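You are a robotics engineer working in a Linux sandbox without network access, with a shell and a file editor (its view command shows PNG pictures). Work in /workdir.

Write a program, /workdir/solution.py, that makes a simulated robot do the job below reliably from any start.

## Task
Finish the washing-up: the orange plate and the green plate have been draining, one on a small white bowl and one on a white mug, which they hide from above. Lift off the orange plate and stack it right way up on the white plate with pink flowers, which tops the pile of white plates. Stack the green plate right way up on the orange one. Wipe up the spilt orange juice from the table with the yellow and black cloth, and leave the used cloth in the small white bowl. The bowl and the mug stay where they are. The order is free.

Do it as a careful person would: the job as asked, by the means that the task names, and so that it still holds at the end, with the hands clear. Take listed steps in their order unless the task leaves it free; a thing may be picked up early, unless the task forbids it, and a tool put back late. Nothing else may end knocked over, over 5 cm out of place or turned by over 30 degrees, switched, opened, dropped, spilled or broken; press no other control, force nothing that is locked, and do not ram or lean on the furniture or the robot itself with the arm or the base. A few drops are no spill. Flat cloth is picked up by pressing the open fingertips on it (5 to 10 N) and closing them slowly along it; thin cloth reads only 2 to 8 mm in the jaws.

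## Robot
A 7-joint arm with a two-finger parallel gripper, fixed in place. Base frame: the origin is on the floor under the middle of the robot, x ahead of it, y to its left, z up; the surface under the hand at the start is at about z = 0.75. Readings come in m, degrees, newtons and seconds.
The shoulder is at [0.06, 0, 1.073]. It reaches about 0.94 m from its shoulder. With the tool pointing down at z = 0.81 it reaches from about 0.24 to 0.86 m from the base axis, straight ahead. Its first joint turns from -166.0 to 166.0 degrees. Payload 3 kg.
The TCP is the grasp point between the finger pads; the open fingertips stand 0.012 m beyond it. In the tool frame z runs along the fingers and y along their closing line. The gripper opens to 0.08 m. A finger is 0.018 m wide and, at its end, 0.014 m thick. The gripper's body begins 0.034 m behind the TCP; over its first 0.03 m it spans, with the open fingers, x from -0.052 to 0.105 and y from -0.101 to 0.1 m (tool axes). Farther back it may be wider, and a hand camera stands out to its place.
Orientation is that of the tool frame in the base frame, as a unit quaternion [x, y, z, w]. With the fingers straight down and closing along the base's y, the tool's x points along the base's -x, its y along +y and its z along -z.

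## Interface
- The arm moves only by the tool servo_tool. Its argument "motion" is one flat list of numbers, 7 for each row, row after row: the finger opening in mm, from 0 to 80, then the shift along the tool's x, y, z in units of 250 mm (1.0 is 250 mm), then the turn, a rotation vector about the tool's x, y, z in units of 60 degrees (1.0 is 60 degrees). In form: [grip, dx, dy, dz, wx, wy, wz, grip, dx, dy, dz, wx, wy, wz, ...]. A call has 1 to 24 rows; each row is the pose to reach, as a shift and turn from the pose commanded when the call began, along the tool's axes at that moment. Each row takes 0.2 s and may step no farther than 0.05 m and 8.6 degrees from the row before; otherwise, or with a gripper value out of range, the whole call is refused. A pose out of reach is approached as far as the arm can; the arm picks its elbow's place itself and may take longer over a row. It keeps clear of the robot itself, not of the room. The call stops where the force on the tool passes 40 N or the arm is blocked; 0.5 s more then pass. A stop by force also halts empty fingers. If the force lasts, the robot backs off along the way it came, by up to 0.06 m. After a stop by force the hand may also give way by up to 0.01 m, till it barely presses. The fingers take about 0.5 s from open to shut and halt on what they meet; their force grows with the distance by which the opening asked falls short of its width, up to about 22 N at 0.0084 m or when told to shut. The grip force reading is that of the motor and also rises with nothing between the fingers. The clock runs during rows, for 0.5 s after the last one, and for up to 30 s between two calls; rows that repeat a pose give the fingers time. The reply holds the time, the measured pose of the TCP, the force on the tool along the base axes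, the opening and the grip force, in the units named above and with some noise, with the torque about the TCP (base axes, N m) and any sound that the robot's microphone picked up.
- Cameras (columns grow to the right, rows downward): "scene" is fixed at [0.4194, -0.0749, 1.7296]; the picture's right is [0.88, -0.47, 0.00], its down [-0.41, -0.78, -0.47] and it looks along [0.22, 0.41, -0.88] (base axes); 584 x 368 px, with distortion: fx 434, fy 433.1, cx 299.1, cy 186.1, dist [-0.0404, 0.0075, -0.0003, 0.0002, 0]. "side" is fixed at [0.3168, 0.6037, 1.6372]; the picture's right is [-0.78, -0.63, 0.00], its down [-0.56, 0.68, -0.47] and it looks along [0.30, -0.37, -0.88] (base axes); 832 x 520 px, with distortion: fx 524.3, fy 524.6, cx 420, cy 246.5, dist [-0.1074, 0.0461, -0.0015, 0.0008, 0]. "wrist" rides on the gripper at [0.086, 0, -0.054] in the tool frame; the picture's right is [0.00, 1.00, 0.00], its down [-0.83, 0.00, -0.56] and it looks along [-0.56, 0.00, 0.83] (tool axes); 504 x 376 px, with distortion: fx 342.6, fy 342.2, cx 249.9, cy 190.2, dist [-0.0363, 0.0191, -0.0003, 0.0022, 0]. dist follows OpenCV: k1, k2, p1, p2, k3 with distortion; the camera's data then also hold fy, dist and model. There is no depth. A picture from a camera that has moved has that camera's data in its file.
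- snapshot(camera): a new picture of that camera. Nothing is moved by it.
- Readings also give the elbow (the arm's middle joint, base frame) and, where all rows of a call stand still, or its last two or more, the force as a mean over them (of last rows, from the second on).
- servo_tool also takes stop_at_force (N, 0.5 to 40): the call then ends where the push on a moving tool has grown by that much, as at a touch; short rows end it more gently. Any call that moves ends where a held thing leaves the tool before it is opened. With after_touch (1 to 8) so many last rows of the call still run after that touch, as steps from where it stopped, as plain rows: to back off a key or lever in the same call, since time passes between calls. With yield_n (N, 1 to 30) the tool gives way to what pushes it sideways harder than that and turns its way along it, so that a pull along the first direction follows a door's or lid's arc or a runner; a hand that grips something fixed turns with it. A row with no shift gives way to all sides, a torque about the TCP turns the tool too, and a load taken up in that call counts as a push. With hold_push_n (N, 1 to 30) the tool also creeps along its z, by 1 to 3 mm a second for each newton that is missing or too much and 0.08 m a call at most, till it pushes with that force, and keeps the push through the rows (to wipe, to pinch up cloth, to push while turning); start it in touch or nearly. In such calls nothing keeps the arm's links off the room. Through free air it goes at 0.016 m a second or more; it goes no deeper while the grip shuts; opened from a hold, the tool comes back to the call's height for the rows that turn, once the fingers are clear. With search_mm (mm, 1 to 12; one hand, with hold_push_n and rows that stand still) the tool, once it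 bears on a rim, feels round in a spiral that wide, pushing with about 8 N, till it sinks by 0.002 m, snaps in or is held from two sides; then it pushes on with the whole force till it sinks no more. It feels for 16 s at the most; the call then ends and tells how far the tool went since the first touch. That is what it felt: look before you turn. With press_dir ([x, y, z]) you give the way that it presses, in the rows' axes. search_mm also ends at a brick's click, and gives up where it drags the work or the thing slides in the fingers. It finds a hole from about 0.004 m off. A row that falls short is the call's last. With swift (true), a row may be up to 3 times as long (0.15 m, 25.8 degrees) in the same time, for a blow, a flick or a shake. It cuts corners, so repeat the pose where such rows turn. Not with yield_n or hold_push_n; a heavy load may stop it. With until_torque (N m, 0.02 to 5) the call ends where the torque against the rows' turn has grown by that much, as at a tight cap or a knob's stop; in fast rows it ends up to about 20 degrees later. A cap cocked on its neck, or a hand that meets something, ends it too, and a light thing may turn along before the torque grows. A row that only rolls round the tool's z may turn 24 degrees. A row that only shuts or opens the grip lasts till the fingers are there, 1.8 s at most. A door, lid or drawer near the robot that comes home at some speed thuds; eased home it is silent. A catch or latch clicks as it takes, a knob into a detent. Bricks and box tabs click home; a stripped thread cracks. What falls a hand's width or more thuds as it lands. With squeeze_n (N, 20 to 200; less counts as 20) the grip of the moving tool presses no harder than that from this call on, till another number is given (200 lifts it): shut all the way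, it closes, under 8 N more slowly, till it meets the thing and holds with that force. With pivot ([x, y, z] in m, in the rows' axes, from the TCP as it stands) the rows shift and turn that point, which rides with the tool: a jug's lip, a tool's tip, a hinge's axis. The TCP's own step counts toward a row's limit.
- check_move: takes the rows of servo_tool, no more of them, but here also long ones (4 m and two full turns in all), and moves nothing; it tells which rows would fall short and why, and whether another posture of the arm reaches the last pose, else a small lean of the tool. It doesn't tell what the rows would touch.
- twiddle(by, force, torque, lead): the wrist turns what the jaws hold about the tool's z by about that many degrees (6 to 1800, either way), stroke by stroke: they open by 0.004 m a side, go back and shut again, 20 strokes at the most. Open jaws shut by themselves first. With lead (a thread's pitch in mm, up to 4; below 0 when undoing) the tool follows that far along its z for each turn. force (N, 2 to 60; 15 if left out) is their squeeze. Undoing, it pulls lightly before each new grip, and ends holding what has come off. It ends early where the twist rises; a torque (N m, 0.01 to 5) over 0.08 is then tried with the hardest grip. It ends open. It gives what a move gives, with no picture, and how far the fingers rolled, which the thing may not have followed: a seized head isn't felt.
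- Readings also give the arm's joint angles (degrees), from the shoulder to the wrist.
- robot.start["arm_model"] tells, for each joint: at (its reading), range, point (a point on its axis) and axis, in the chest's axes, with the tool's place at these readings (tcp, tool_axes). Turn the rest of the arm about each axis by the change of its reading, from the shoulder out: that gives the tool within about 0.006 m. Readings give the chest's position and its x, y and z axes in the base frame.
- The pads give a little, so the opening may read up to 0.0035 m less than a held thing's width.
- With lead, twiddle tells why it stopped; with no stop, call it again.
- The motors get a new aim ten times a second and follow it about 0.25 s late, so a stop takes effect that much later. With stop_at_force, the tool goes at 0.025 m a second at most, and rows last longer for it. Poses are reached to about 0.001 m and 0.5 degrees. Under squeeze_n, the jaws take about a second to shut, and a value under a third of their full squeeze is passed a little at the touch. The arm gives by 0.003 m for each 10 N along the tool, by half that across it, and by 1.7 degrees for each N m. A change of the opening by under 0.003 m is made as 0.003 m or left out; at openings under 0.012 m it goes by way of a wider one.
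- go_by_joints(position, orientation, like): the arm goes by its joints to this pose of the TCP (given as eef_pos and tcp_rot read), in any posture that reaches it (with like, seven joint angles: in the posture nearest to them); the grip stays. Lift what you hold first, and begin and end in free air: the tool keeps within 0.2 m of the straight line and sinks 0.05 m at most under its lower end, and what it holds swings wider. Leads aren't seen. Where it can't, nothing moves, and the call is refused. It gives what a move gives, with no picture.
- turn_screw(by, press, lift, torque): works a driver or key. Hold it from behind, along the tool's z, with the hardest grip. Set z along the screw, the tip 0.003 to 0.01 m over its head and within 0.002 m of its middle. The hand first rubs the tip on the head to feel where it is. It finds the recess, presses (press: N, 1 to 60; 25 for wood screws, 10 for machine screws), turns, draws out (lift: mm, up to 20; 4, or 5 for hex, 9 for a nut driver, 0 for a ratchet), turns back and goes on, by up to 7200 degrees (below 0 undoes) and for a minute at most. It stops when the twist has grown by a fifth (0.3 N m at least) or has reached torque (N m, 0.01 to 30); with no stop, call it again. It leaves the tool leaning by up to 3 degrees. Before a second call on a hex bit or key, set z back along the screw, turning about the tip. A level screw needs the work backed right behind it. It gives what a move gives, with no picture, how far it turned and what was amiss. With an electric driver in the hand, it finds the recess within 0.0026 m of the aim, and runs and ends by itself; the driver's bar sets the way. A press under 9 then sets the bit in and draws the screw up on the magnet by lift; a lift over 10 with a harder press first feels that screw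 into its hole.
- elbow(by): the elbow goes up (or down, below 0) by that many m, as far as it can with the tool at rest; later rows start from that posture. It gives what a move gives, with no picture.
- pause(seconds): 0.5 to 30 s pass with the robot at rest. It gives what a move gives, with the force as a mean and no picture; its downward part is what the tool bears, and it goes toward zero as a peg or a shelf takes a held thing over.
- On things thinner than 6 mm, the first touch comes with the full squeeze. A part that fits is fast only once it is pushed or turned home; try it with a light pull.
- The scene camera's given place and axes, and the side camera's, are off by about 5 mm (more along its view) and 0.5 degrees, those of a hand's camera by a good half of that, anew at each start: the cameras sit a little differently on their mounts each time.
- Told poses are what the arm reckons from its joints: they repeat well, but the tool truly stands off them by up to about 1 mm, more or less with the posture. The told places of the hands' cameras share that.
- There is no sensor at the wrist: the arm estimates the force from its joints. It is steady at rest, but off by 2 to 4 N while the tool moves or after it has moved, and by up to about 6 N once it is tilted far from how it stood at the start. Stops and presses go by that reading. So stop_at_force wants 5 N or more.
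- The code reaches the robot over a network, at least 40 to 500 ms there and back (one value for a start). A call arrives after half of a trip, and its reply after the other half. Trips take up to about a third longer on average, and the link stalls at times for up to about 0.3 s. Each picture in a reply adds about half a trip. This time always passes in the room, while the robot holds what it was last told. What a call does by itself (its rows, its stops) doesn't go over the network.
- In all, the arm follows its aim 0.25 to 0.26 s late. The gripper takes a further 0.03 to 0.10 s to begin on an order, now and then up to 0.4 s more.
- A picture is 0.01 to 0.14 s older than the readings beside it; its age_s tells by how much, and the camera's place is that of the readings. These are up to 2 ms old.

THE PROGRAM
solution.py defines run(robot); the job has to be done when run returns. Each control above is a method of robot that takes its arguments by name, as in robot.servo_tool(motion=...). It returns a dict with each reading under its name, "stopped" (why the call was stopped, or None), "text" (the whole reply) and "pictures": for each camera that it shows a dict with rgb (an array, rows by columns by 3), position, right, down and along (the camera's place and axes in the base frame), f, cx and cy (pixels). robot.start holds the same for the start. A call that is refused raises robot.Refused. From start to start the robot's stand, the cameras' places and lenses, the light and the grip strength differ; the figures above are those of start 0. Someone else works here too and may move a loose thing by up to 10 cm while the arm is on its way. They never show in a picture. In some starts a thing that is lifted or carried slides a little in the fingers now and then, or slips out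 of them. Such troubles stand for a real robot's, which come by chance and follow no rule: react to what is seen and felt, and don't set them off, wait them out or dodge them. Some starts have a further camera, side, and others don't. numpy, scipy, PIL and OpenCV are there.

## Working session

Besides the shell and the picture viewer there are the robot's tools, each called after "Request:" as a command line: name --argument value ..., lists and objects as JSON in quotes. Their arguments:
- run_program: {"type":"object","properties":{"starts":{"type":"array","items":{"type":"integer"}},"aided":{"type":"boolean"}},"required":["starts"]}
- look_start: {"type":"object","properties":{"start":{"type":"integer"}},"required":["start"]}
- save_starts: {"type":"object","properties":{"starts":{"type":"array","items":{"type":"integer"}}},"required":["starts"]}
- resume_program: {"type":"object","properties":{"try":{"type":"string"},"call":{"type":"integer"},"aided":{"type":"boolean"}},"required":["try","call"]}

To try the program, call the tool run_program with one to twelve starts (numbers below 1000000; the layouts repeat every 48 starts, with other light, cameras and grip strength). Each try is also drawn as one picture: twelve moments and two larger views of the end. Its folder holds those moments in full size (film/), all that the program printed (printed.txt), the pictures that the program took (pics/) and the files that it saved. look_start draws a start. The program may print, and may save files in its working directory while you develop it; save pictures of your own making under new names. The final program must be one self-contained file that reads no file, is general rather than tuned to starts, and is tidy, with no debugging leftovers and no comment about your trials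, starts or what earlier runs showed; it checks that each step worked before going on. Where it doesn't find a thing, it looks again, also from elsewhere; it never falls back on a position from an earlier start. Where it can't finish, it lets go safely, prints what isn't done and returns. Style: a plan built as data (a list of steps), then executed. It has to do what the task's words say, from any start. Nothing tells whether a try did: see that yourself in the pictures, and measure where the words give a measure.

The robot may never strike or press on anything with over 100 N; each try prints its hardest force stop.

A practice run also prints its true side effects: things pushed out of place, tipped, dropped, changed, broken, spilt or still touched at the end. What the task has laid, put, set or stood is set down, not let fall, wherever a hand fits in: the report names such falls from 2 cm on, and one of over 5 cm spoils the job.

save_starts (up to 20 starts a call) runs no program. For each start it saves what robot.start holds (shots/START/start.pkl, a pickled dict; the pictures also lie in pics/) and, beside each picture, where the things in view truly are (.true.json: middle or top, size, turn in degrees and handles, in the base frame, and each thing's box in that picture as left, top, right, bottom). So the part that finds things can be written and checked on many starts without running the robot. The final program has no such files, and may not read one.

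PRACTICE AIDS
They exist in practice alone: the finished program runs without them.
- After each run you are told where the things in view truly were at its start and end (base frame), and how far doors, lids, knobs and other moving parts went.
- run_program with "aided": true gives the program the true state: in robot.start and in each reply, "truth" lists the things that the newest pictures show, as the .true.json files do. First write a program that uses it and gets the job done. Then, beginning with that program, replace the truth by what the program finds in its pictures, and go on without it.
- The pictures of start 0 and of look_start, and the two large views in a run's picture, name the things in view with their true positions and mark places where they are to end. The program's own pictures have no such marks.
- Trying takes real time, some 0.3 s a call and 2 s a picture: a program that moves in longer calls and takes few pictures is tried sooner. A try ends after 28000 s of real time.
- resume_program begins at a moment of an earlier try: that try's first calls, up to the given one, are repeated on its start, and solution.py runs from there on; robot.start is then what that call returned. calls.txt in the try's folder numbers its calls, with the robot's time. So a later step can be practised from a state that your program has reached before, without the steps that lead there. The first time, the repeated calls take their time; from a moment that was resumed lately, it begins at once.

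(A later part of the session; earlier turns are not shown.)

View /workdir/dev/ov0.png

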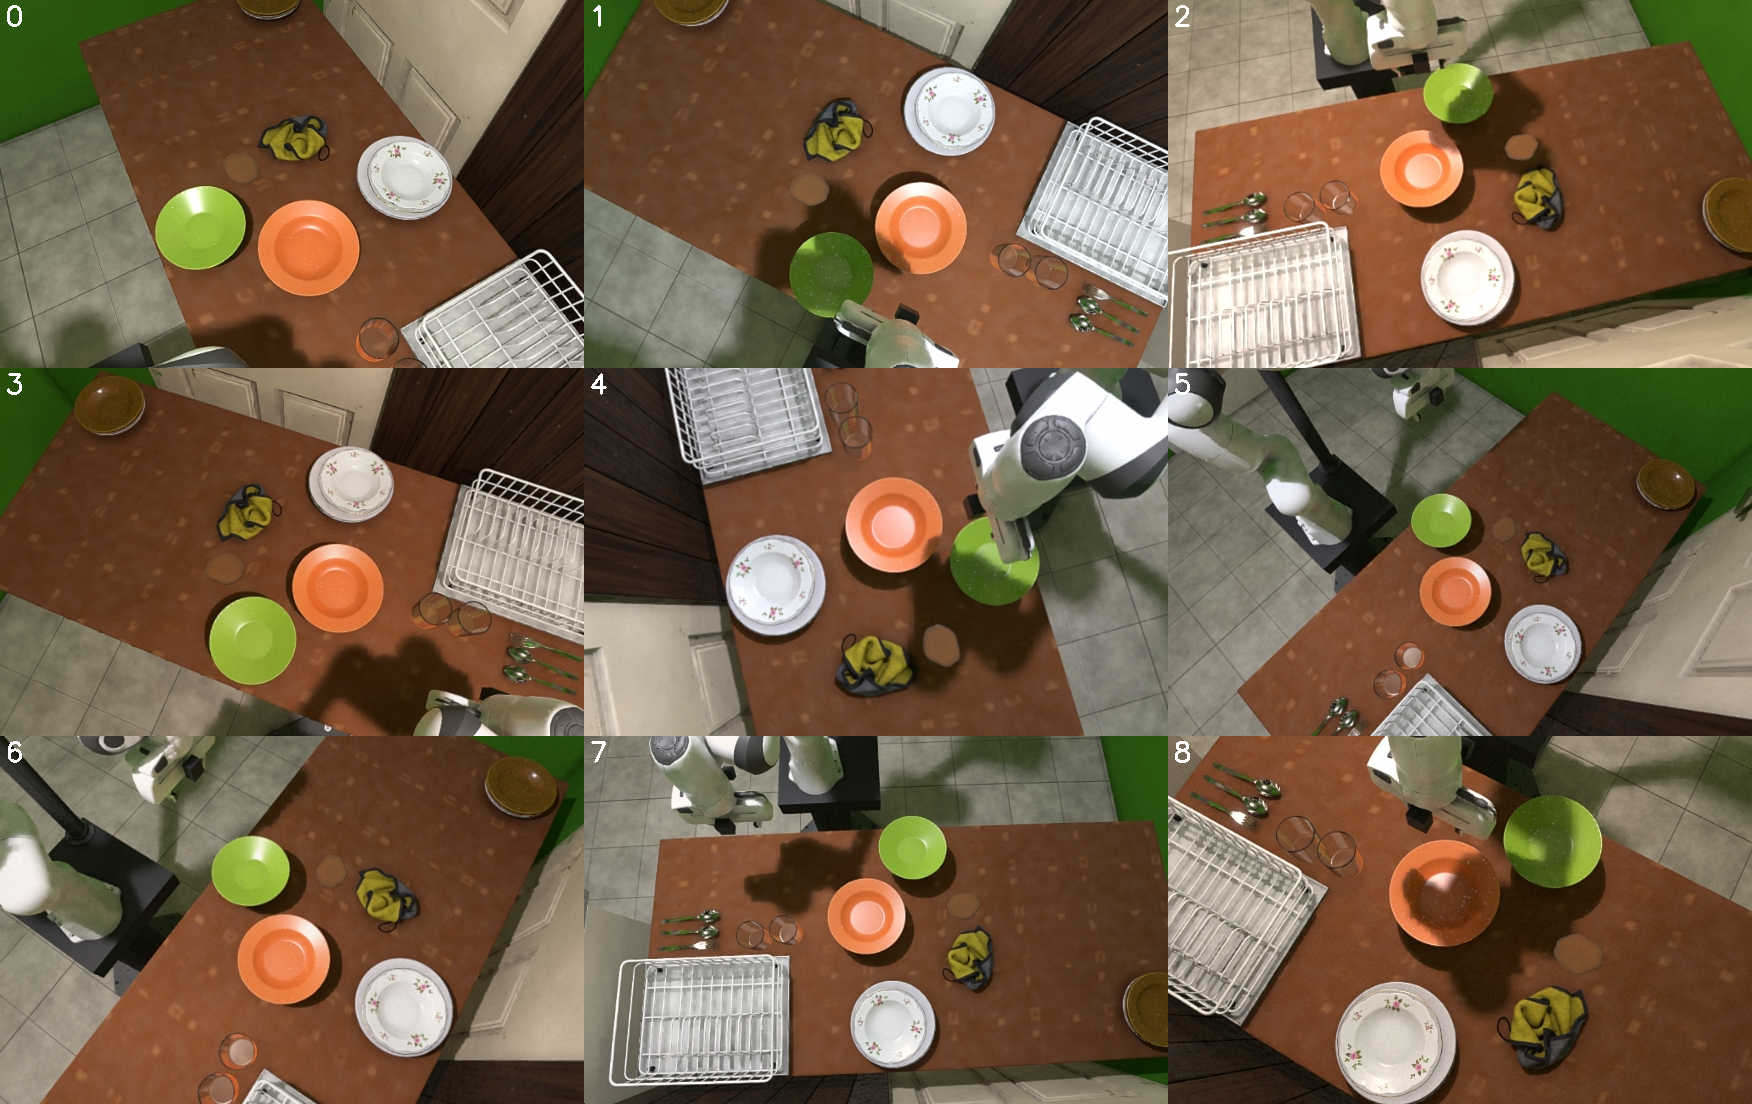

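View /workdir/dev/ov1.png

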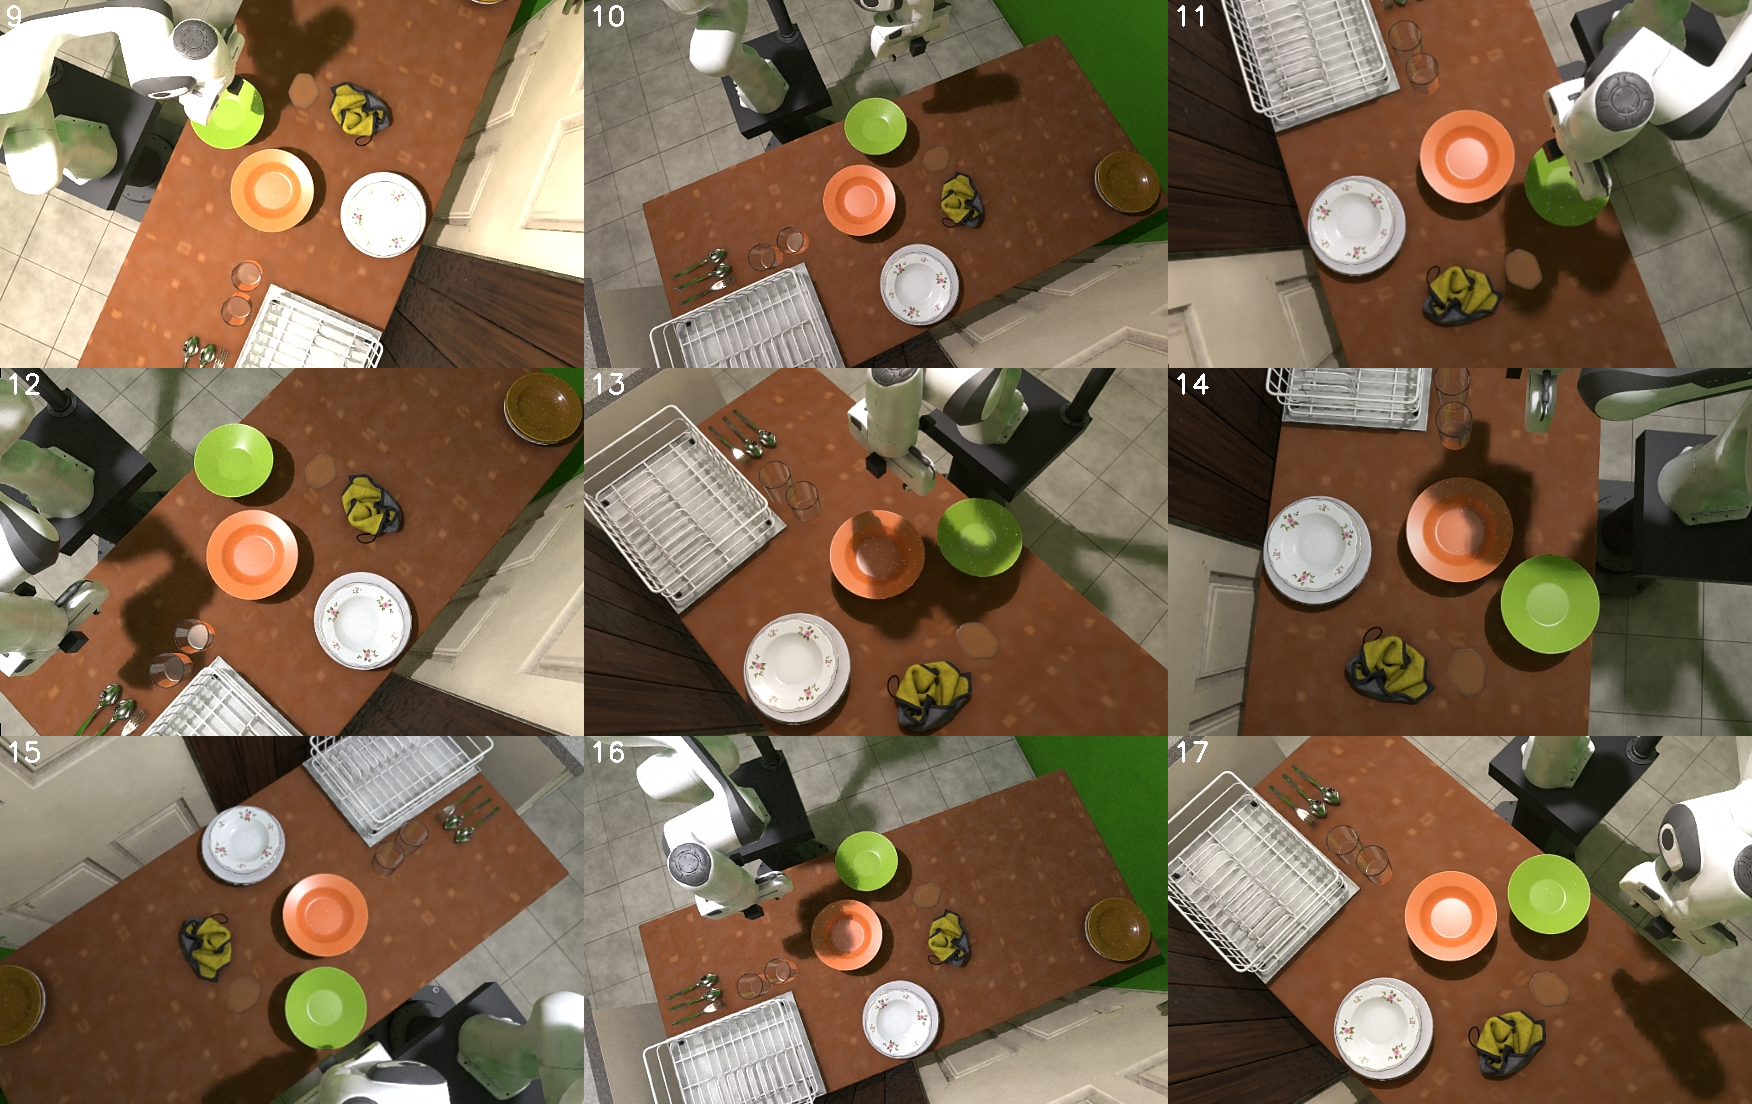

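```bash
cd /workdir; cat > dev/kin.py <<'E'
import pickle, numpy as np
from scipy.spatial.transform import Rotation as Rot
from scipy.optimize import least_squares
S=pickle.load(open('/workdir/shots/0/start.pkl','rb'))
M=S['arm_model']; C=np.array(S['chest position'])
AT=np.array(M['at']);RG=np.array(M['range']);PT=np.array(M['point']);AX=np.array(M['axis'])
AX/=np.linalg.norm(AX,axis=1)[:,None]
T0=np.array(M['tool_axes']).T
def fk(q,pts=False):
    R=np.eye(3);t=np.zeros(3);P=[]
    for i in range(7):
        P.append(R@PT[i]+t+C)
        Ri=Rot.from_rotvec(AX[i]*np.radians(q[i]-AT[i])).as_matrix()
        t=t+R@(PT[i]-Ri@PT[i]);R=R@Ri
    out=(R@np.array(M['tcp'])+t+C,R@T0)
    return out+(np.array(P),) if pts else out
def ik(p,R,q0,w=0.002):
    q0=np.clip(q0,RG[:,0]+1,RG[:,1]-1)
    mid=RG.mean(1);half=(RG[:,1]-RG[:,0])/2
    def f(q):
        a,B=fk(q)
        return np.r_[(a-p)*10,Rot.from_matrix(B@R.T).as_rotvec()*3,w*((q-mid)/half)**3*5,w*q[2]/60]
    r=least_squares(f,q0,bounds=(RG[:,0],RG[:,1]))
    return r.x,np.linalg.norm(r.fun[:6])
def side(az,pitch,flip=1):
    a,t=np.radians([az,pitch])
    z=np.array([np.cos(a)*np.cos(t),np.sin(a)*np.cos(t),-np.sin(t)])
    y=flip*np.array([np.cos(a)*np.sin(t),np.sin(a)*np.sin(t),np.cos(t)])
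    return np.c_[np.cross(y,z),y,z]
if __name__=='__main__':
    np.set_printoptions(precision=2,suppress=True,linewidth=150)
    for y0 in (0.11,0.21):
      for name,c,r,z,azs in (('orange',(0.58,y0),0.1,0.83,(-110,-90,-70,20,40,60)),('green',(0.39,y0+.14),0.088,0.857,(-130,-110,-90,-70,-50,80)),('pile',(0.886,y0+.05),0.1,0.83,(-70,-50,-35,-20,30,45))):
        for az in azs:
          for flip in (1,-1):
            R=side(az,30,flip);p=np.array([c[0]-r*np.cos(np.radians(az)),c[1]-r*np.sin(np.radians(az)),z])
            q,e=ik(p,R,np.array([np.degrees(np.arctan2(p[1],p[0])),20,0,120,0,50,-45]))
            print(y0,name,az,flip,np.round(q),round(e,3),fk(q,True)[2][[3,4]].ravel())
E
python3 dev/kin.py
```

```text
0.11 orange -110 1 [  31.   57.    2.   71.  -34.  103. -119.] 0.0 [0.33 0.16 1.17 0.62 0.35 1.  ]
0.11 orange -110 -1 [ 44.  59. -18.  72. -21.  99.  54.] 0.0 [0.3  0.2  1.17 0.61 0.36 1.  ]
0.11 orange -90 1 [  33.   45.    5.   95.  -47.   89. -120.] 0.0 [0.29 0.16 1.24 0.54 0.35 1.  ]
0.11 orange -90 -1 [ 56.  47. -23.  97. -30.  79.  51.] 0.0 [0.25 0.22 1.23 0.52 0.36 0.99]
0.11 orange -70 1 [  37.   34.    3.  116.  -60.   74. -119.] 0.0 [0.25 0.15 1.29 0.46 0.32 1.  ]
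0.11 orange -70 -1 [ 64.  37. -26. 117. -46.  63.  53.] 0.0 [0.2  0.21 1.28 0.45 0.32 0.99]
0.11 orange 20 1 [ 16.  11.  -8. 158. 164.  49. -84.] 0.014 [0.2  0.03 1.37 0.36 0.04 1.01]
0.11 orange 20 -1 [ -91.   76.   63.  163.   -0.  -33. -178.] 0.925 [ 0.13 -0.32  1.11  0.3  -0.01  0.95]
0.11 orange 40 1 [-46.  18.  39. 151. 127.  42. -85.] 0.0 [ 0.21 -0.08  1.35  0.39 -0.04  1.01]
0.11 orange 40 -1 [ -83.   69.   57.  161.  -16.  -33. -169.] 0.0 [ 0.17 -0.3   1.14  0.3  -0.01  0.92]
0.11 orange 60 1 [-30.  20.  18. 142.  94.  51. -69.] 0.0 [ 0.23 -0.07  1.34  0.43 -0.08  1.  ]
0.11 orange 60 -1 [ -69.   62.   43.  123. -128.  -28.  -62.] 0.0 [ 0.22 -0.27  1.17  0.46 -0.19  0.87]
0.11 green -130 1 [ 41.  47.   1.  83.  -8. 109. -95.] 0.0 [0.28 0.19 1.23 0.53 0.43 1.04]
0.11 green -130 -1 [ 71.  55. -38.  83.  13. 110.  66.] 0.0 [0.2  0.26 1.2  0.51 0.45 1.03]
0.11 green -110 1 [  48.   43.    4.   91.  -19.  104. -103.] 0.0 [0.24 0.21 1.25 0.45 0.47 1.03]
0.11 green -110 -1 [ 78.  49. -33.  92.  -0. 100.  61.] 0.0 [0.16 0.27 1.23 0.43 0.48 1.03]
0.11 green -90 1 [  52.   37.    7.  104.  -31.   96. -107.] 0.0 [0.21 0.21 1.28 0.36 0.48 1.03]
0.11 green -90 -1 [ 82.  40. -27. 105. -15.  90.  60.] 0.0 [0.14 0.25 1.27 0.35 0.48 1.03]
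0.11 green -70 1 [  55.   30.   10.  118.  -42.   87. -110.] 0.0 [0.18 0.19 1.31 0.28 0.45 1.03]
0.11 green -70 -1 [ 80.  30. -17. 119. -32.  80.  62.] 0.0 [0.12 0.22 1.31 0.27 0.45 1.03]
0.11 green -50 1 [  56.   21.   13.  133.  -55.   78. -111.] 0.0 [0.15 0.17 1.34 0.22 0.4  1.03]
0.11 green -50 -1 [ 74.  21.  -6. 134. -51.  73.  66.] 0.0 [0.12 0.18 1.34 0.22 0.4  1.03]
0.11 green 80 1 [  3.   2.   4. 164.  98.  57. -74.] 0.0 [0.15 0.01 1.39 0.33 0.03 1.03]
0.11 green 80 -1 [ -70.   57.   46.  149. -122.  -20.  -81.] 0.0 [ 0.22 -0.26  1.2   0.35 -0.06  0.89]
0.11 pile -70 1 [  43.   92.  -57.   27.   -0.   77. -167.] 0.394 [0.34 0.16 1.02 0.67 0.36 0.96]
0.11 pile -70 -1 [ 43.  92. -57.  27.  -0.  77.  13.] 0.395 [0.34 0.16 1.02 0.67 0.36 0.96]
0.11 pile -50 1 [  28.   64.   -1.   63.  -71.   63. -151.] 0.0 [0.34 0.15 1.14 0.66 0.31 0.97]
0.11 pile -50 -1 [ 31.  64.  -6.  64. -66.  60.  28.] 0.0 [0.34 0.16 1.14 0.66 0.31 0.97]
0.11 pile -35 1 [  30.   54.  -10.   83.  -82.   42. -144.] 0.0 [0.33 0.14 1.2  0.64 0.25 0.98]
0.11 pile -35 -1 [ 33.  54. -14.  83. -79.  40.  36.] 0.0 [0.32 0.15 1.19 0.64 0.25 0.98]
0.11 pile -20 1 [ 46.  74. -28.  62. 118. -29.  27.] 0.0 [0.31 0.21 1.09 0.63 0.34 0.9 ]
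0.11 pile -20 -1 [  31.   49.  -17.   91. -103.   26.   48.] 0.0 [0.32 0.13 1.22 0.63 0.19 0.99]
0.11 pile 30 1 [  2.  46.   7.  93. 130.  23. -59.] 0.0 [0.34 0.02 1.23 0.65 0.08 1.  ]
0.11 pile 30 -1 [ -32.   67.   42.  103.  -22.  -25. -124.] 0.0 [ 0.36 -0.12  1.14  0.59  0.04  0.87]
0.11 pile 45 1 [-12.  51.  20.  90.  95.  27. -45.] 0.0 [ 0.35 -0.04  1.21  0.67  0.03  0.99]
0.11 pile 45 -1 [ -47.   81.   60.   98.  -25.   -1. -148.] 0.0 [ 0.33 -0.19  1.08  0.62 -0.    0.89]
0.21 orange -110 1 [  49.   85.  -35.   27.   -1.  121. -133.] 0.024 [0.31 0.21 1.04 0.61 0.46 0.99]
0.21 orange -110 -1 [ 49.  85. -35.  27.  -1. 121.  47.] 0.024 [0.31 0.21 1.04 0.61 0.46 0.99]
0.21 orange -90 1 [  42.   56.    3.   74.  -41.   99. -123.] 0.0 [0.29 0.21 1.18 0.53 0.45 1.  ]
0.21 orange -90 -1 [ 54.  57. -15.  76. -29.  93.  51.] 0.0 [0.26 0.24 1.18 0.53 0.45 0.99]
0.21 orange -70 1 [  43.   43.    5.   99.  -54.   83. -122.] 0.0 [0.26 0.19 1.25 0.45 0.42 1.  ]
0.21 orange -70 -1 [ 63.  44. -19. 101. -40.  74.  51.] 0.0 [0.21 0.24 1.24 0.44 0.42 0.99]
0.21 orange 20 1 [135.  99. -62. 153. 164.  47.  30.] 0.281 [-0.1   0.27  0.99  0.28  0.2   0.92]
0.21 orange 20 -1 [101.  44. -63. 158.  -0. -33. -45.] 1.176 [0.09 0.26 1.28 0.31 0.14 0.97]
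0.21 orange 40 1 [ -4.  15.  15. 150. 146.  45. -84.] 0.0 [0.22 0.01 1.36 0.39 0.07 1.01]
0.21 orange 40 -1 [ -73.   75.   64.  157.   -0.  -33. -178.] 0.44 [ 0.22 -0.28  1.12  0.33  0.05  0.94]
0.21 orange 60 1 [-30.  23.  33. 142. 109.  41. -75.] 0.0 [ 0.24 -0.05  1.34  0.44  0.02  1.01]
0.21 orange 60 -1 [ -69.   66.   50.  145.  -62.  -17. -129.] 0.0 [ 0.23 -0.27  1.15  0.38 -0.03  0.87]
0.21 green -130 1 [ 48.  66.   0.  50.  -2. 124. -92.] 0.0 [0.28 0.24 1.13 0.53 0.52 1.04]
0.21 green -130 -1 [ 61.  69. -27.  49.  16. 126.  78.] 0.0 [0.25 0.26 1.12 0.52 0.53 1.04]
0.21 green -110 1 [  56.   60.    0.   60.  -14.  118. -104.] 0.0 [0.24 0.26 1.16 0.45 0.57 1.03]
0.21 green -110 -1 [ 70.  63. -24.  61.   1. 117.  66.] 0.0 [0.2  0.28 1.15 0.43 0.58 1.03]
0.21 green -90 1 [  59.   51.    5.   77.  -27.  108. -110.] 0.0 [0.21 0.26 1.21 0.36 0.58 1.03]
0.21 green -90 -1 [ 78.  53. -21.  79. -12. 103.  60.] 0.0 [0.15 0.29 1.2  0.35 0.58 1.03]
0.21 green -70 1 [  60.   42.   10.   95.  -40.   97. -113.] 0.0 [0.18 0.24 1.25 0.28 0.55 1.03]
0.21 green -70 -1 [ 81.  42. -15.  97. -28.  90.  58.] 0.0 [0.12 0.26 1.25 0.27 0.55 1.03]
0.21 green -50 1 [  61.   33.   13.  113.  -52.   86. -115.] 0.0 [0.16 0.22 1.3  0.21 0.5  1.03]
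0.21 green -50 -1 [ 79.  32.  -6. 114. -45.  80.  60.] 0.0 [0.11 0.23 1.3  0.21 0.5  1.03]
0.21 green 80 1 [  8.   6.  18. 158. 117.  50. -74.] 0.0 [0.17 0.04 1.38 0.33 0.13 1.03]
0.21 green 80 -1 [ -53.   57.   52.  164.  -44.  -27. -146.] 0.0 [ 0.29 -0.19  1.2   0.27  0.07  0.92]
0.21 pile -70 1 [  48.   91.  -56.   27.   -0.   78. -164.] 0.836 [0.32 0.19 1.02 0.64 0.41 0.96]
0.21 pile -70 -1 [ 48.  91. -56.  27.  -0.  78.  16.] 0.837 [0.32 0.19 1.02 0.64 0.41 0.96]
0.21 pile -50 1 [  48.   93.  -58.   27.   -1.   68. -173.] 0.062 [0.32 0.19 1.01 0.64 0.41 0.94]
0.21 pile -50 -1 [ 48.  93. -59.  27.  -1.  68.   7.] 0.062 [0.32 0.19 1.01 0.64 0.41 0.94]
0.21 pile -35 1 [  33.   62.   -3.   68.  -76.   53. -151.] 0.0 [0.33 0.17 1.15 0.63 0.34 0.97]
0.21 pile -35 -1 [ 36.  62.  -8.  68. -71.  50.  28.] 0.0 [0.32 0.18 1.15 0.63 0.34 0.97]
0.21 pile -20 1 [ 53.  86. -49.  41. 164. -33.  -1.] 0.307 [0.3  0.22 1.04 0.63 0.41 0.94]
0.21 pile -20 -1 [ 38.  55. -16.  82. -87.  31.  37.] 0.0 [0.31 0.17 1.19 0.62 0.28 0.98]
0.21 pile 30 1 [ 26.  50. -11.  88. 141.  23. -52.] 0.0 [0.33 0.11 1.22 0.65 0.18 0.99]
0.21 pile 30 -1 [ -14.   64.   34.   98.  -12.  -29. -119.] 0.0 [ 0.38 -0.03  1.15  0.59  0.14  0.87]
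0.21 pile 45 1 [ -2.  53.  19.  85. 104.  21. -48.] 0.0 [0.36 0.02 1.2  0.67 0.13 0.99]
0.21 pile 45 -1 [ -34.   79.   53.   92.  -41.   -8. -124.] 0.0 [ 0.36 -0.12  1.08  0.63  0.07  0.87]
```

```bash
cd /workdir; cat > dev/base.py <<'E'
import time
import numpy as np, cv2
from scipy.spatial.transform import Rotation as Rot

def side(az,pitch,flip=1):
    a,t=np.radians([az,pitch])
    z=np.array([np.cos(a)*np.cos(t),np.sin(a)*np.cos(t),-np.sin(t)])
    y=flip*np.array([np.cos(a)*np.sin(t),np.sin(a)*np.sin(t),np.cos(t)])
    return np.c_[np.cross(y,z),y,z]
def down(az,lean=0):
    a,t=np.radians([az,lean])
    z=np.array([np.cos(a)*np.sin(t),np.sin(a)*np.sin(t),-np.cos(t)])
    y=np.array([-np.sin(a),np.cos(a),0])
    return np.c_[np.cross(y,z),y,z]
class Arm:
    def __init__(s,robot):
        s.r=robot; s.grip=80; s.take(robot.start)
    def take(s,o):
        s.o=o; s.p=np.array(o['eef_pos']); s.R=Rot.from_quat(o['tcp_rot']).as_matrix(); return o
    def log(s,tag):
        o=s.o
        print(tag,'t',o['t'],'p',o['eef_pos'],'F',o['contact_force'],'M',o['wrist_torque'],'gap',o['finger_gap'],o['finger_force'],'q',o['joint angles'],o['stopped'],list(o.get('pictures',{})))
    def move(s,p=None,R=None,grip=None,step=0.04,turn=7,hold=0,**kw):
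        p=s.p.copy() if p is None else np.array(p,float); R=s.R.copy() if R is None else R
        if grip is not None: s.grip=grip
        while True:
            d=s.R.T@(p-s.p); w=Rot.from_matrix(s.R.T@R).as_rotvec(degrees=True)
            n=int(max(1,np.ceil(np.linalg.norm(d)/step),np.ceil(np.linalg.norm(w)/turn)))
            m=min(n,24-hold)
            rows=[np.r_[s.grip,d*k/n/0.25,w*k/n/60] for k in range(1,m+1)]
            if m==n: rows+=[rows[-1]]*hold
            s.take(s.r.servo_tool(motion=[float(x) for x in np.ravel(rows)],**kw))
            if m==n or s.o['stopped']: return s.o
    def joints(s,p,R,like=None):
        kw={} if like is None else dict(like=[float(x) for x in like])
        return s.take(s.r.go_by_joints(position=[float(x) for x in p],orientation=[float(x) for x in Rot.from_matrix(R).as_quat()],**kw))
def thing(o,name):
    T=o['truth']; T=T['things'] if isinstance(T,dict) else T
    for t in T:
        if t['name']==name: return t
E
cat dev/base.py > solution.py; cat >> solution.py <<'E'
def run(robot):
    a=Arm(robot)
    print(robot.start['truth'])
    y0=thing(robot.start,'plastic plate')['centre'][1]
    def shot(tag):
        a.log(tag); o=robot.snapshot(camera='wrist'); print(list(o), o['text'][:300])
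    a.move([0.45,y0,1.08],down(0)); print(a.o['text']); shot('orange')
    a.move([0.72,y0+0.05,1.08],down(0)); shot('pile')
    a.move([0.55,y0+0.3,1.0],down(0)); shot('cloth')
    a.move([0.45,y0+0.3,0.95],down(0)); shot('spill')
    a.move([0.42,y0+0.40,1.0],down(-80,0));a.log('turn')
    a.move([0.42,y0+0.40,0.95],down(-80,50));a.log('lean')
    a.move([0.42,y0+0.38,0.86],down(-80,50));shot('low')
    a.move([0.55,y0+0.24,0.85],down(-80,50));shot('low2')
    a.move([0.55,y0+0.24,0.95],down(-80,50))
    a.move([0.68,y0+0.2,0.95],down(-35,50))
    a.move([0.70,y0+0.18,0.88],down(-35,45));shot('low3')
    a.move([0.68,y0+0.2,1.0],down(0))
E
```

```text
(no output)
```

Request:
run_program --starts '[1]' --aided true

```text
start 1: the program ran to its end; ended at 22 s after 19 calls; force stops 0; side effects: none; picture: runs/003_start1/film.png
truly, at the start (base frame, m): plastic plate middle [0.58, 0.11, 0.819], turned -90.0 degrees; flowered plate middle [0.886, 0.161, 0.802], turned -90.0 degrees; ribbed plate middle [0.39, 0.25, 0.847], turned -90.0 degrees; microfibre cloth middle [0.715, 0.413, 0.768], its own corners [[0.606, 0.446, 0.755], [0.715, 0.41, 0.753], [0.763, 0.373, 0.753], [0.717, 0.41, 0.791]], 31% lying open; enamel mug middle [0.39, 0.235, 0.79], turned -90.0 degrees; tumbler middle [0.61, -0.125, 0.796], turned -90.0 degrees
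truly, at the end (base frame, m): plastic plate middle [0.58, 0.11, 0.819], turned -90.0 degrees; flowered plate middle [0.886, 0.161, 0.802], turned -90.0 degrees; ribbed plate middle [0.39, 0.25, 0.847], turned -90.0 degrees; microfibre cloth middle [0.715, 0.413, 0.768], its own corners [[0.606, 0.446, 0.755], [0.715, 0.41, 0.753], [0.763, 0.373, 0.753], [0.717, 0.41, 0.791]], 31% lying open; hanging loop middle [0.754, 0.345, 0.753]; large soup plate middle [0.88, 0.17, 0.787], turned -90.0 degrees; lettered plate middle [0.885, 0.161, 0.794], turned -90.0 degrees; large soup plate middle [0.884, 0.174, 0.777], turned 40.0 degrees; large soup plate middle [0.884, 0.173, 0.769], turned -80.0 degrees; enamel mug middle [0.39, 0.235, 0.79], turned -90.0 degrees
.41, 0.791]], 'lies_open': 0.31}, {'name': 'enamel mug', 'centre': [0.39, 0.235, 0.79], 'size': [0.118, 0.086, 0.08], 'yaw': -90.0, 'tilt': 0, 'foot_top_z': [0.75, 0.83], 'handles': [[0.39, 0.178, 0.801]]}, {'name': 'tumbler', 'centre': [0.61, -0.125, 0.796], 'size': [0.08, 0.078, 0.092], 'yaw': -90.0, 'tilt': 0, 'foot_top_z': [0.75, 0.842]}]
t: 1.0
eef_pos: [0.45, 0.1093, 1.0795]
tcp_rot: [0.0, 1.0, 0.0, -0.001]
contact_force: [-1.9, 0.7, -0.8]
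wrist_torque: [-0.1, -0.17, 0.08]
finger_gap: 0.08
finger_force: 0.1
joint angles: [18.4, -25.3, -2.5, 143.3, -1.2, 62.2, 16.8]
elbow: [0.0039, -0.0229, 1.3939]
joints allow a turn about the tool's z of: [110.0, -270.0]
chest position: [-0.0, -0.0001, 1.073]
chest axes: [[1.0, 0.0, 0.0], [0.0, 1.0, 0.0], [0.0, 0.0, 1.0]]
orange t 1.0 p [0.45, 0.1093, 1.0795] F [-1.9, 0.7, -0.8] M [-0.1, -0.17, 0.08] gap 0.08 0.1 q [18.4, -25.3, -2.5, 143.3, -1.2, 62.2, 16.8] None []
['stopped', 'text', 'taken', 'truth', 'pictures'] taken
pile t 3.1 p [0.7198, 0.1606, 1.0816] F [-2.1, -0.2, -0.9] M [0.06, -0.27, 0.16] gap 0.08 0.0 q [16.3, 23.4, -3.2, 84.8, 1.3, 71.9, 13.0] None []
['stopped', 'text', 'taken', 'truth', 'pictures'] taken
cloth t 5.4 p [0.5506, 0.41, 0.999] F [-0.3, -0.2, -0.3] M [0.06, -0.12, 0.06] gap 0.08 0.0 q [34.6, 19.6, 5.9, 103.1, -2.6, 57.4, 41.7] None []
['stopped', 'text', 'taken', 'truth', 'pictures'] taken
spill t 6.8 p [0.4495, 0.4105, 0.9506] F [-1.5, 0.1, -0.8] M [-0.01, -0.1, 0.02] gap 0.08 0.0 q [38.1, 11.8, 8.6, 122.5, -2.5, 45.8, 48.3] None []
['stopped', 'text', 'taken', 'truth', 'pictures'] taken
turn t 10.2 p [0.4201, 0.5097, 1.0006] F [0.2, -0.6, -1.0] M [0.14, -0.16, 0.05] gap 0.08 0.2 q [102.5, 26.4, -53.8, 106.0, 24.6, 59.9, 118.9] None []
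lean t 12.4 p [0.4201, 0.5095, 0.949] F [1.2, 2.5, -0.5] M [-0.22, 0.07, -0.08] gap 0.08 0.0 q [100.7, 70.9, -68.6, 66.0, 20.3, 105.3, 118.7] None []
low t 13.6 p [0.4202, 0.4894, 0.8607] F [1.7, 4.2, -0.8] M [-0.43, 0.14, -0.04] gap 0.08 0.2 q [103.7, 78.2, -68.9, 73.1, 27.6, 97.9, 118.7] None []
['stopped', 'text', 'taken', 'truth', 'pictures'] taken
low2 t 15.3 p [0.5496, 0.3502, 0.8498] F [2.1, 3.2, -0.9] M [-0.24, 0.21, -0.13] gap 0.08 0.1 q [97.5, 79.1, -71.1, 89.5, 27.3, 79.7, 105.2] None []
['stopped', 'text', 'taken', 'truth', 'pictures'] taken
low3 t 19.6 p [0.7002, 0.2904, 0.8803] F [-0.3, 2.9, 1.0] M [-0.18, -0.07, -0.04] gap 0.08 0.0 q [85.7, 67.0, -63.8, 104.2, 25.9, 26.3, 62.2] None []
['stopped', 'text', 'taken', 'truth', 'pictures'] taken
```

```bash
cd /workdir; ls runs/003_start1 runs/003_start1/*/; cat runs/003_start1/calls.txt | cut -c1-150; cat > dev/mont.py <<'E'
import sys, cv2, numpy as np
out,cols,scale=sys.argv[1],int(sys.argv[2]),float(sys.argv[3])
ims=[]
for f in sys.argv[4:]:
    im=cv2.imread(f); im=cv2.resize(im,None,fx=scale,fy=scale,interpolation=cv2.INTER_CUBIC if scale>1 else cv2.INTER_AREA)
    cv2.putText(im,'/'.join(f.split('/')[-3::2])[-28:-4],(3,14),0,0.45,(255,255,0),1); ims.append(im)
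h=max(i.shape[0] for i in ims);w=max(i.shape[1] for i in ims)
ims=[cv2.copyMakeBorder(i,0,h-i.shape[0],0,w-i.shape[1],0) for i in ims]
while len(ims)%cols: ims.append(ims[0]*0)
cv2.imwrite(out,np.vstack([np.hstack(ims[r:r+cols]) for r in range(0,len(ims),cols)]))
E
python3 dev/mont.py dev/m.png 3 1.2 $(ls runs/003_start1/pics/*wrist.png | tail -7)
```

```text
runs/003_start1:
calls.txt
film
film.png
pics
printed.txt
solution.py

runs/003_start1/film/:
00_0s.png
01_0s.png
02_5s.png
03_5s.png
04_5s.png
05_12s.png
06_12s.png
07_19s.png
08_19s.png
09_19s.png
10_22s.png
11_22s.png

runs/003_start1/pics/:
000_scene.json
000_scene.png
000_side.json
000_side.png
000_wrist.json
000_wrist.png
002_wrist.json
002_wrist.png
004_wrist.json
004_wrist.png
007_wrist.json
007_wrist.png
009_wrist.json
009_wrist.png
014_wrist.json
014_wrist.png
016_wrist.json
016_wrist.png
021_wrist.json
021_wrist.png
1 1.0 s servo_tool
2 1.0 s snapshot
3 3.1 s servo_tool
4 3.2 s snapshot
5 5.4 s servo_tool
6 5.5 s snapshot
7 6.8 s servo_tool
8 7.0 s snapshot
9 10.2 s servo_tool
10 12.4 s servo_tool
11 13.6 s servo_tool
12 13.6 s snapshot
13 15.3 s servo_tool
14 15.4 s snapshot
15 16.6 s servo_tool
16 18.6 s servo_tool
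17 19.6 s servo_tool
18 19.8 s snapshot
19 22.2 s servo_tool
```

View /workdir/dev/m.png

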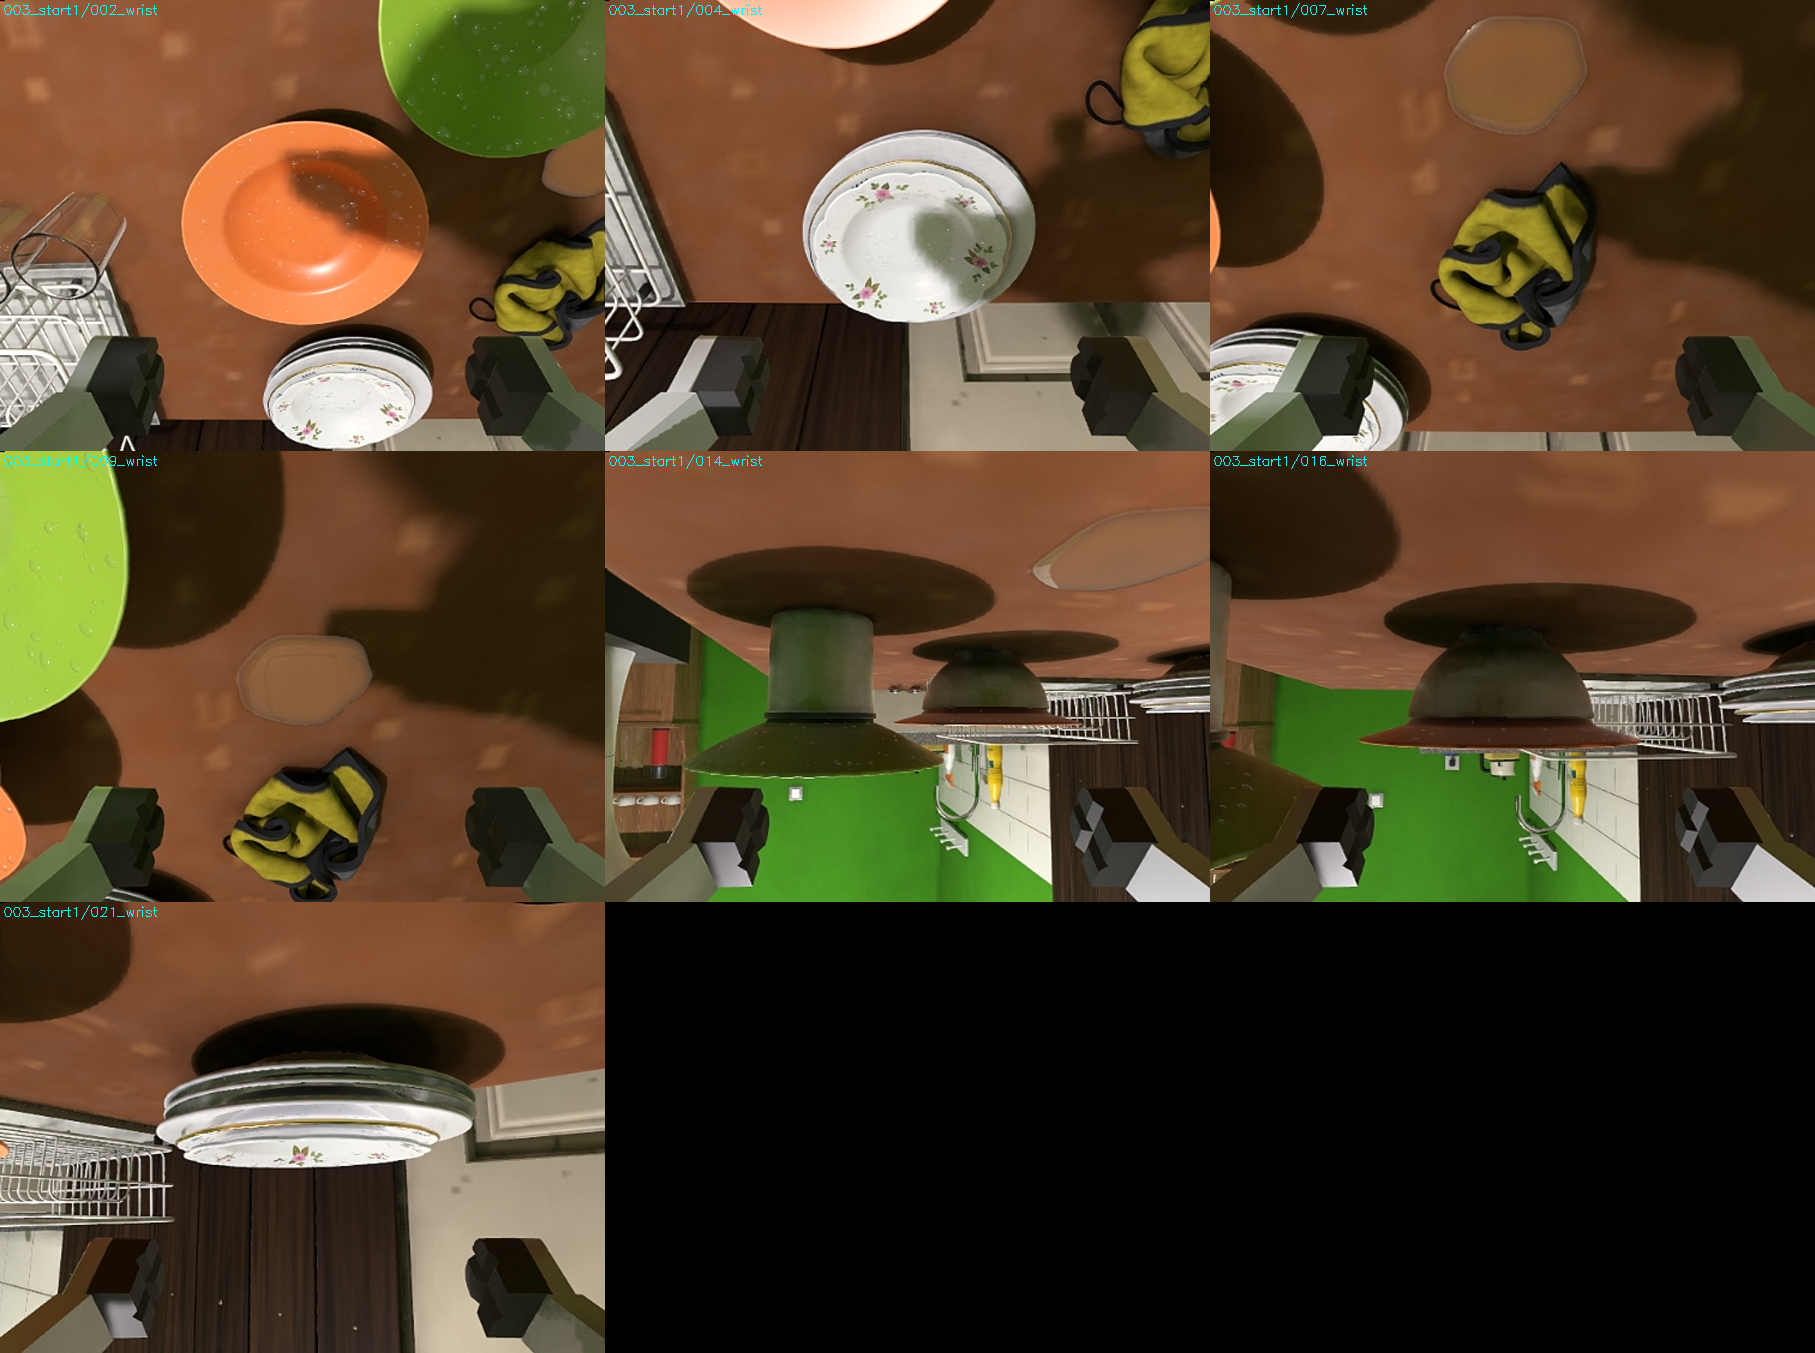

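```bash
cd /workdir; cat > dev/cam.py <<'E'
import json, cv2, numpy as np
def load(f):
    c=json.load(open(f[:-4]+'.json'))
    for k in ('position','right','down','along','dist'): c[k]=np.array(c[k],float)
    c['rgb']=cv2.imread(f)[...,::-1].copy(); return c
def project(c,P):
    d=np.asarray(P,float)-c['position']
    z=d@c['along'];x=d@c['right']/z;y=d@c['down']/z
    k1,k2,p1,p2,k3=c['dist'];r=x*x+y*y;g=1+r*(k1+r*(k2+r*k3))
    u=x*g+2*p1*x*y+p2*(r+2*x*x);v=y*g+p1*(r+2*y*y)+2*p2*x*y
    return np.stack([u*c['f']+c['cx'],v*c['fy']+c['cy']],-1)
def warp(c,P):
    uv=project(c,P).astype(np.float32)
    return cv2.remap(c['rgb'],uv[...,0],uv[...,1],cv2.INTER_CUBIC)
E
cat > dev/prof.py <<'E'
import sys; sys.path.insert(0,'dev')
from cam import *
rows=[]
for f,c0 in (('014',(0.39,0.25)),('016',(0.58,0.11)),('021',(0.886,0.161))):
    c=load(f'runs/003_start1/pics/{f}_wrist.png'); print(c['position'])
    d=np.array(c0)-c['position'][:2]; d/=np.linalg.norm(d); t=np.array([d[1],-d[0],0])
    s=np.arange(-0.13,0.13,0.0002); z=np.arange(0.875,0.795,-0.0002)
    P=np.r_[c0,0]+s[None,:,None]*t+z[:,None,None]*np.array([0,0,1.])
    im=warp(c,P); im=(255*(im/255.)**0.55).astype(np.uint8)
    for v in np.arange(-0.12,0.125,0.02): cv2.line(im,(int((v+.13)/.0002),0),(int((v+.13)/.0002),400),(0,255,255),1); cv2.putText(im,'%d'%round(v*1000),(int((v+.13)/.0002),12),0,.45,(255,255,255))
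    for v in np.arange(0.80,0.875,0.01): cv2.line(im,(0,int((.875-v)/.0002)),(1300,int((.875-v)/.0002)),(0,255,255),1); cv2.putText(im,'%d'%round(v*1000),(0,int((.875-v)/.0002)),0,.45,(255,255,255))
    rows.append(im[:400])
cv2.imwrite('dev/m.png',np.vstack(rows)[...,::-1])
E
python3 dev/prof.py; grep -o "{'name': '[a-z ]*plate[^}]*}" runs/003_start1/printed.txt | head; cat shots/*/pics/*.true.json | grep -oE '"name": "[a-z ]*", "centre": \[[^]]*\], "size": \[[^]]*\]' | sed -E 's/"centre": \[[^]]*\]//' | sort | uniq -c
```

```text
[0.4039 0.5839 0.8284]
[0.5335 0.4442 0.8177]
[0.6203 0.3457 0.8567]
{'name': 'plastic plate', 'centre': [0.58, 0.11, 0.819], 'size': [0.221, 0.221, 0.035], 'yaw': -90.0, 'tilt': 0, 'foot_top_z': [0.802, 0.837]}
{'name': 'flowered plate', 'centre': [0.886, 0.161, 0.802], 'size': [0.19, 0.19, 0.036], 'yaw': -90.0, 'tilt': 1, 'foot_top_z': [0.782, 0.823]}
{'name': 'ribbed plate', 'centre': [0.39, 0.25, 0.847], 'size': [0.196, 0.196, 0.034], 'yaw': -90.0, 'tilt': 0, 'foot_top_z': [0.83, 0.864]}
     72 "name": "cereal bowl", , "size": [0.15, 0.148, 0.068]
      6 "name": "dish rack", , "size": [0.42, 0.32, 0.125]
     81 "name": "enamel mug", , "size": [0.118, 0.086, 0.08]
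    108 "name": "flowered plate", , "size": [0.19, 0.19, 0.036]
     21 "name": "fork", , "size": [0.195, 0.025, 0.022]
     12 "name": "large soup plate", , "size": [0.233, 0.233, 0.038]
      6 "name": "lettered plate", , "size": [0.204, 0.204, 0.035]
    108 "name": "plastic plate", , "size": [0.221, 0.221, 0.035]
    108 "name": "ribbed plate", , "size": [0.196, 0.196, 0.034]
     51 "name": "spoon", , "size": [0.189, 0.039, 0.018]
    117 "name": "tumbler", , "size": [0.08, 0.078, 0.092]
```

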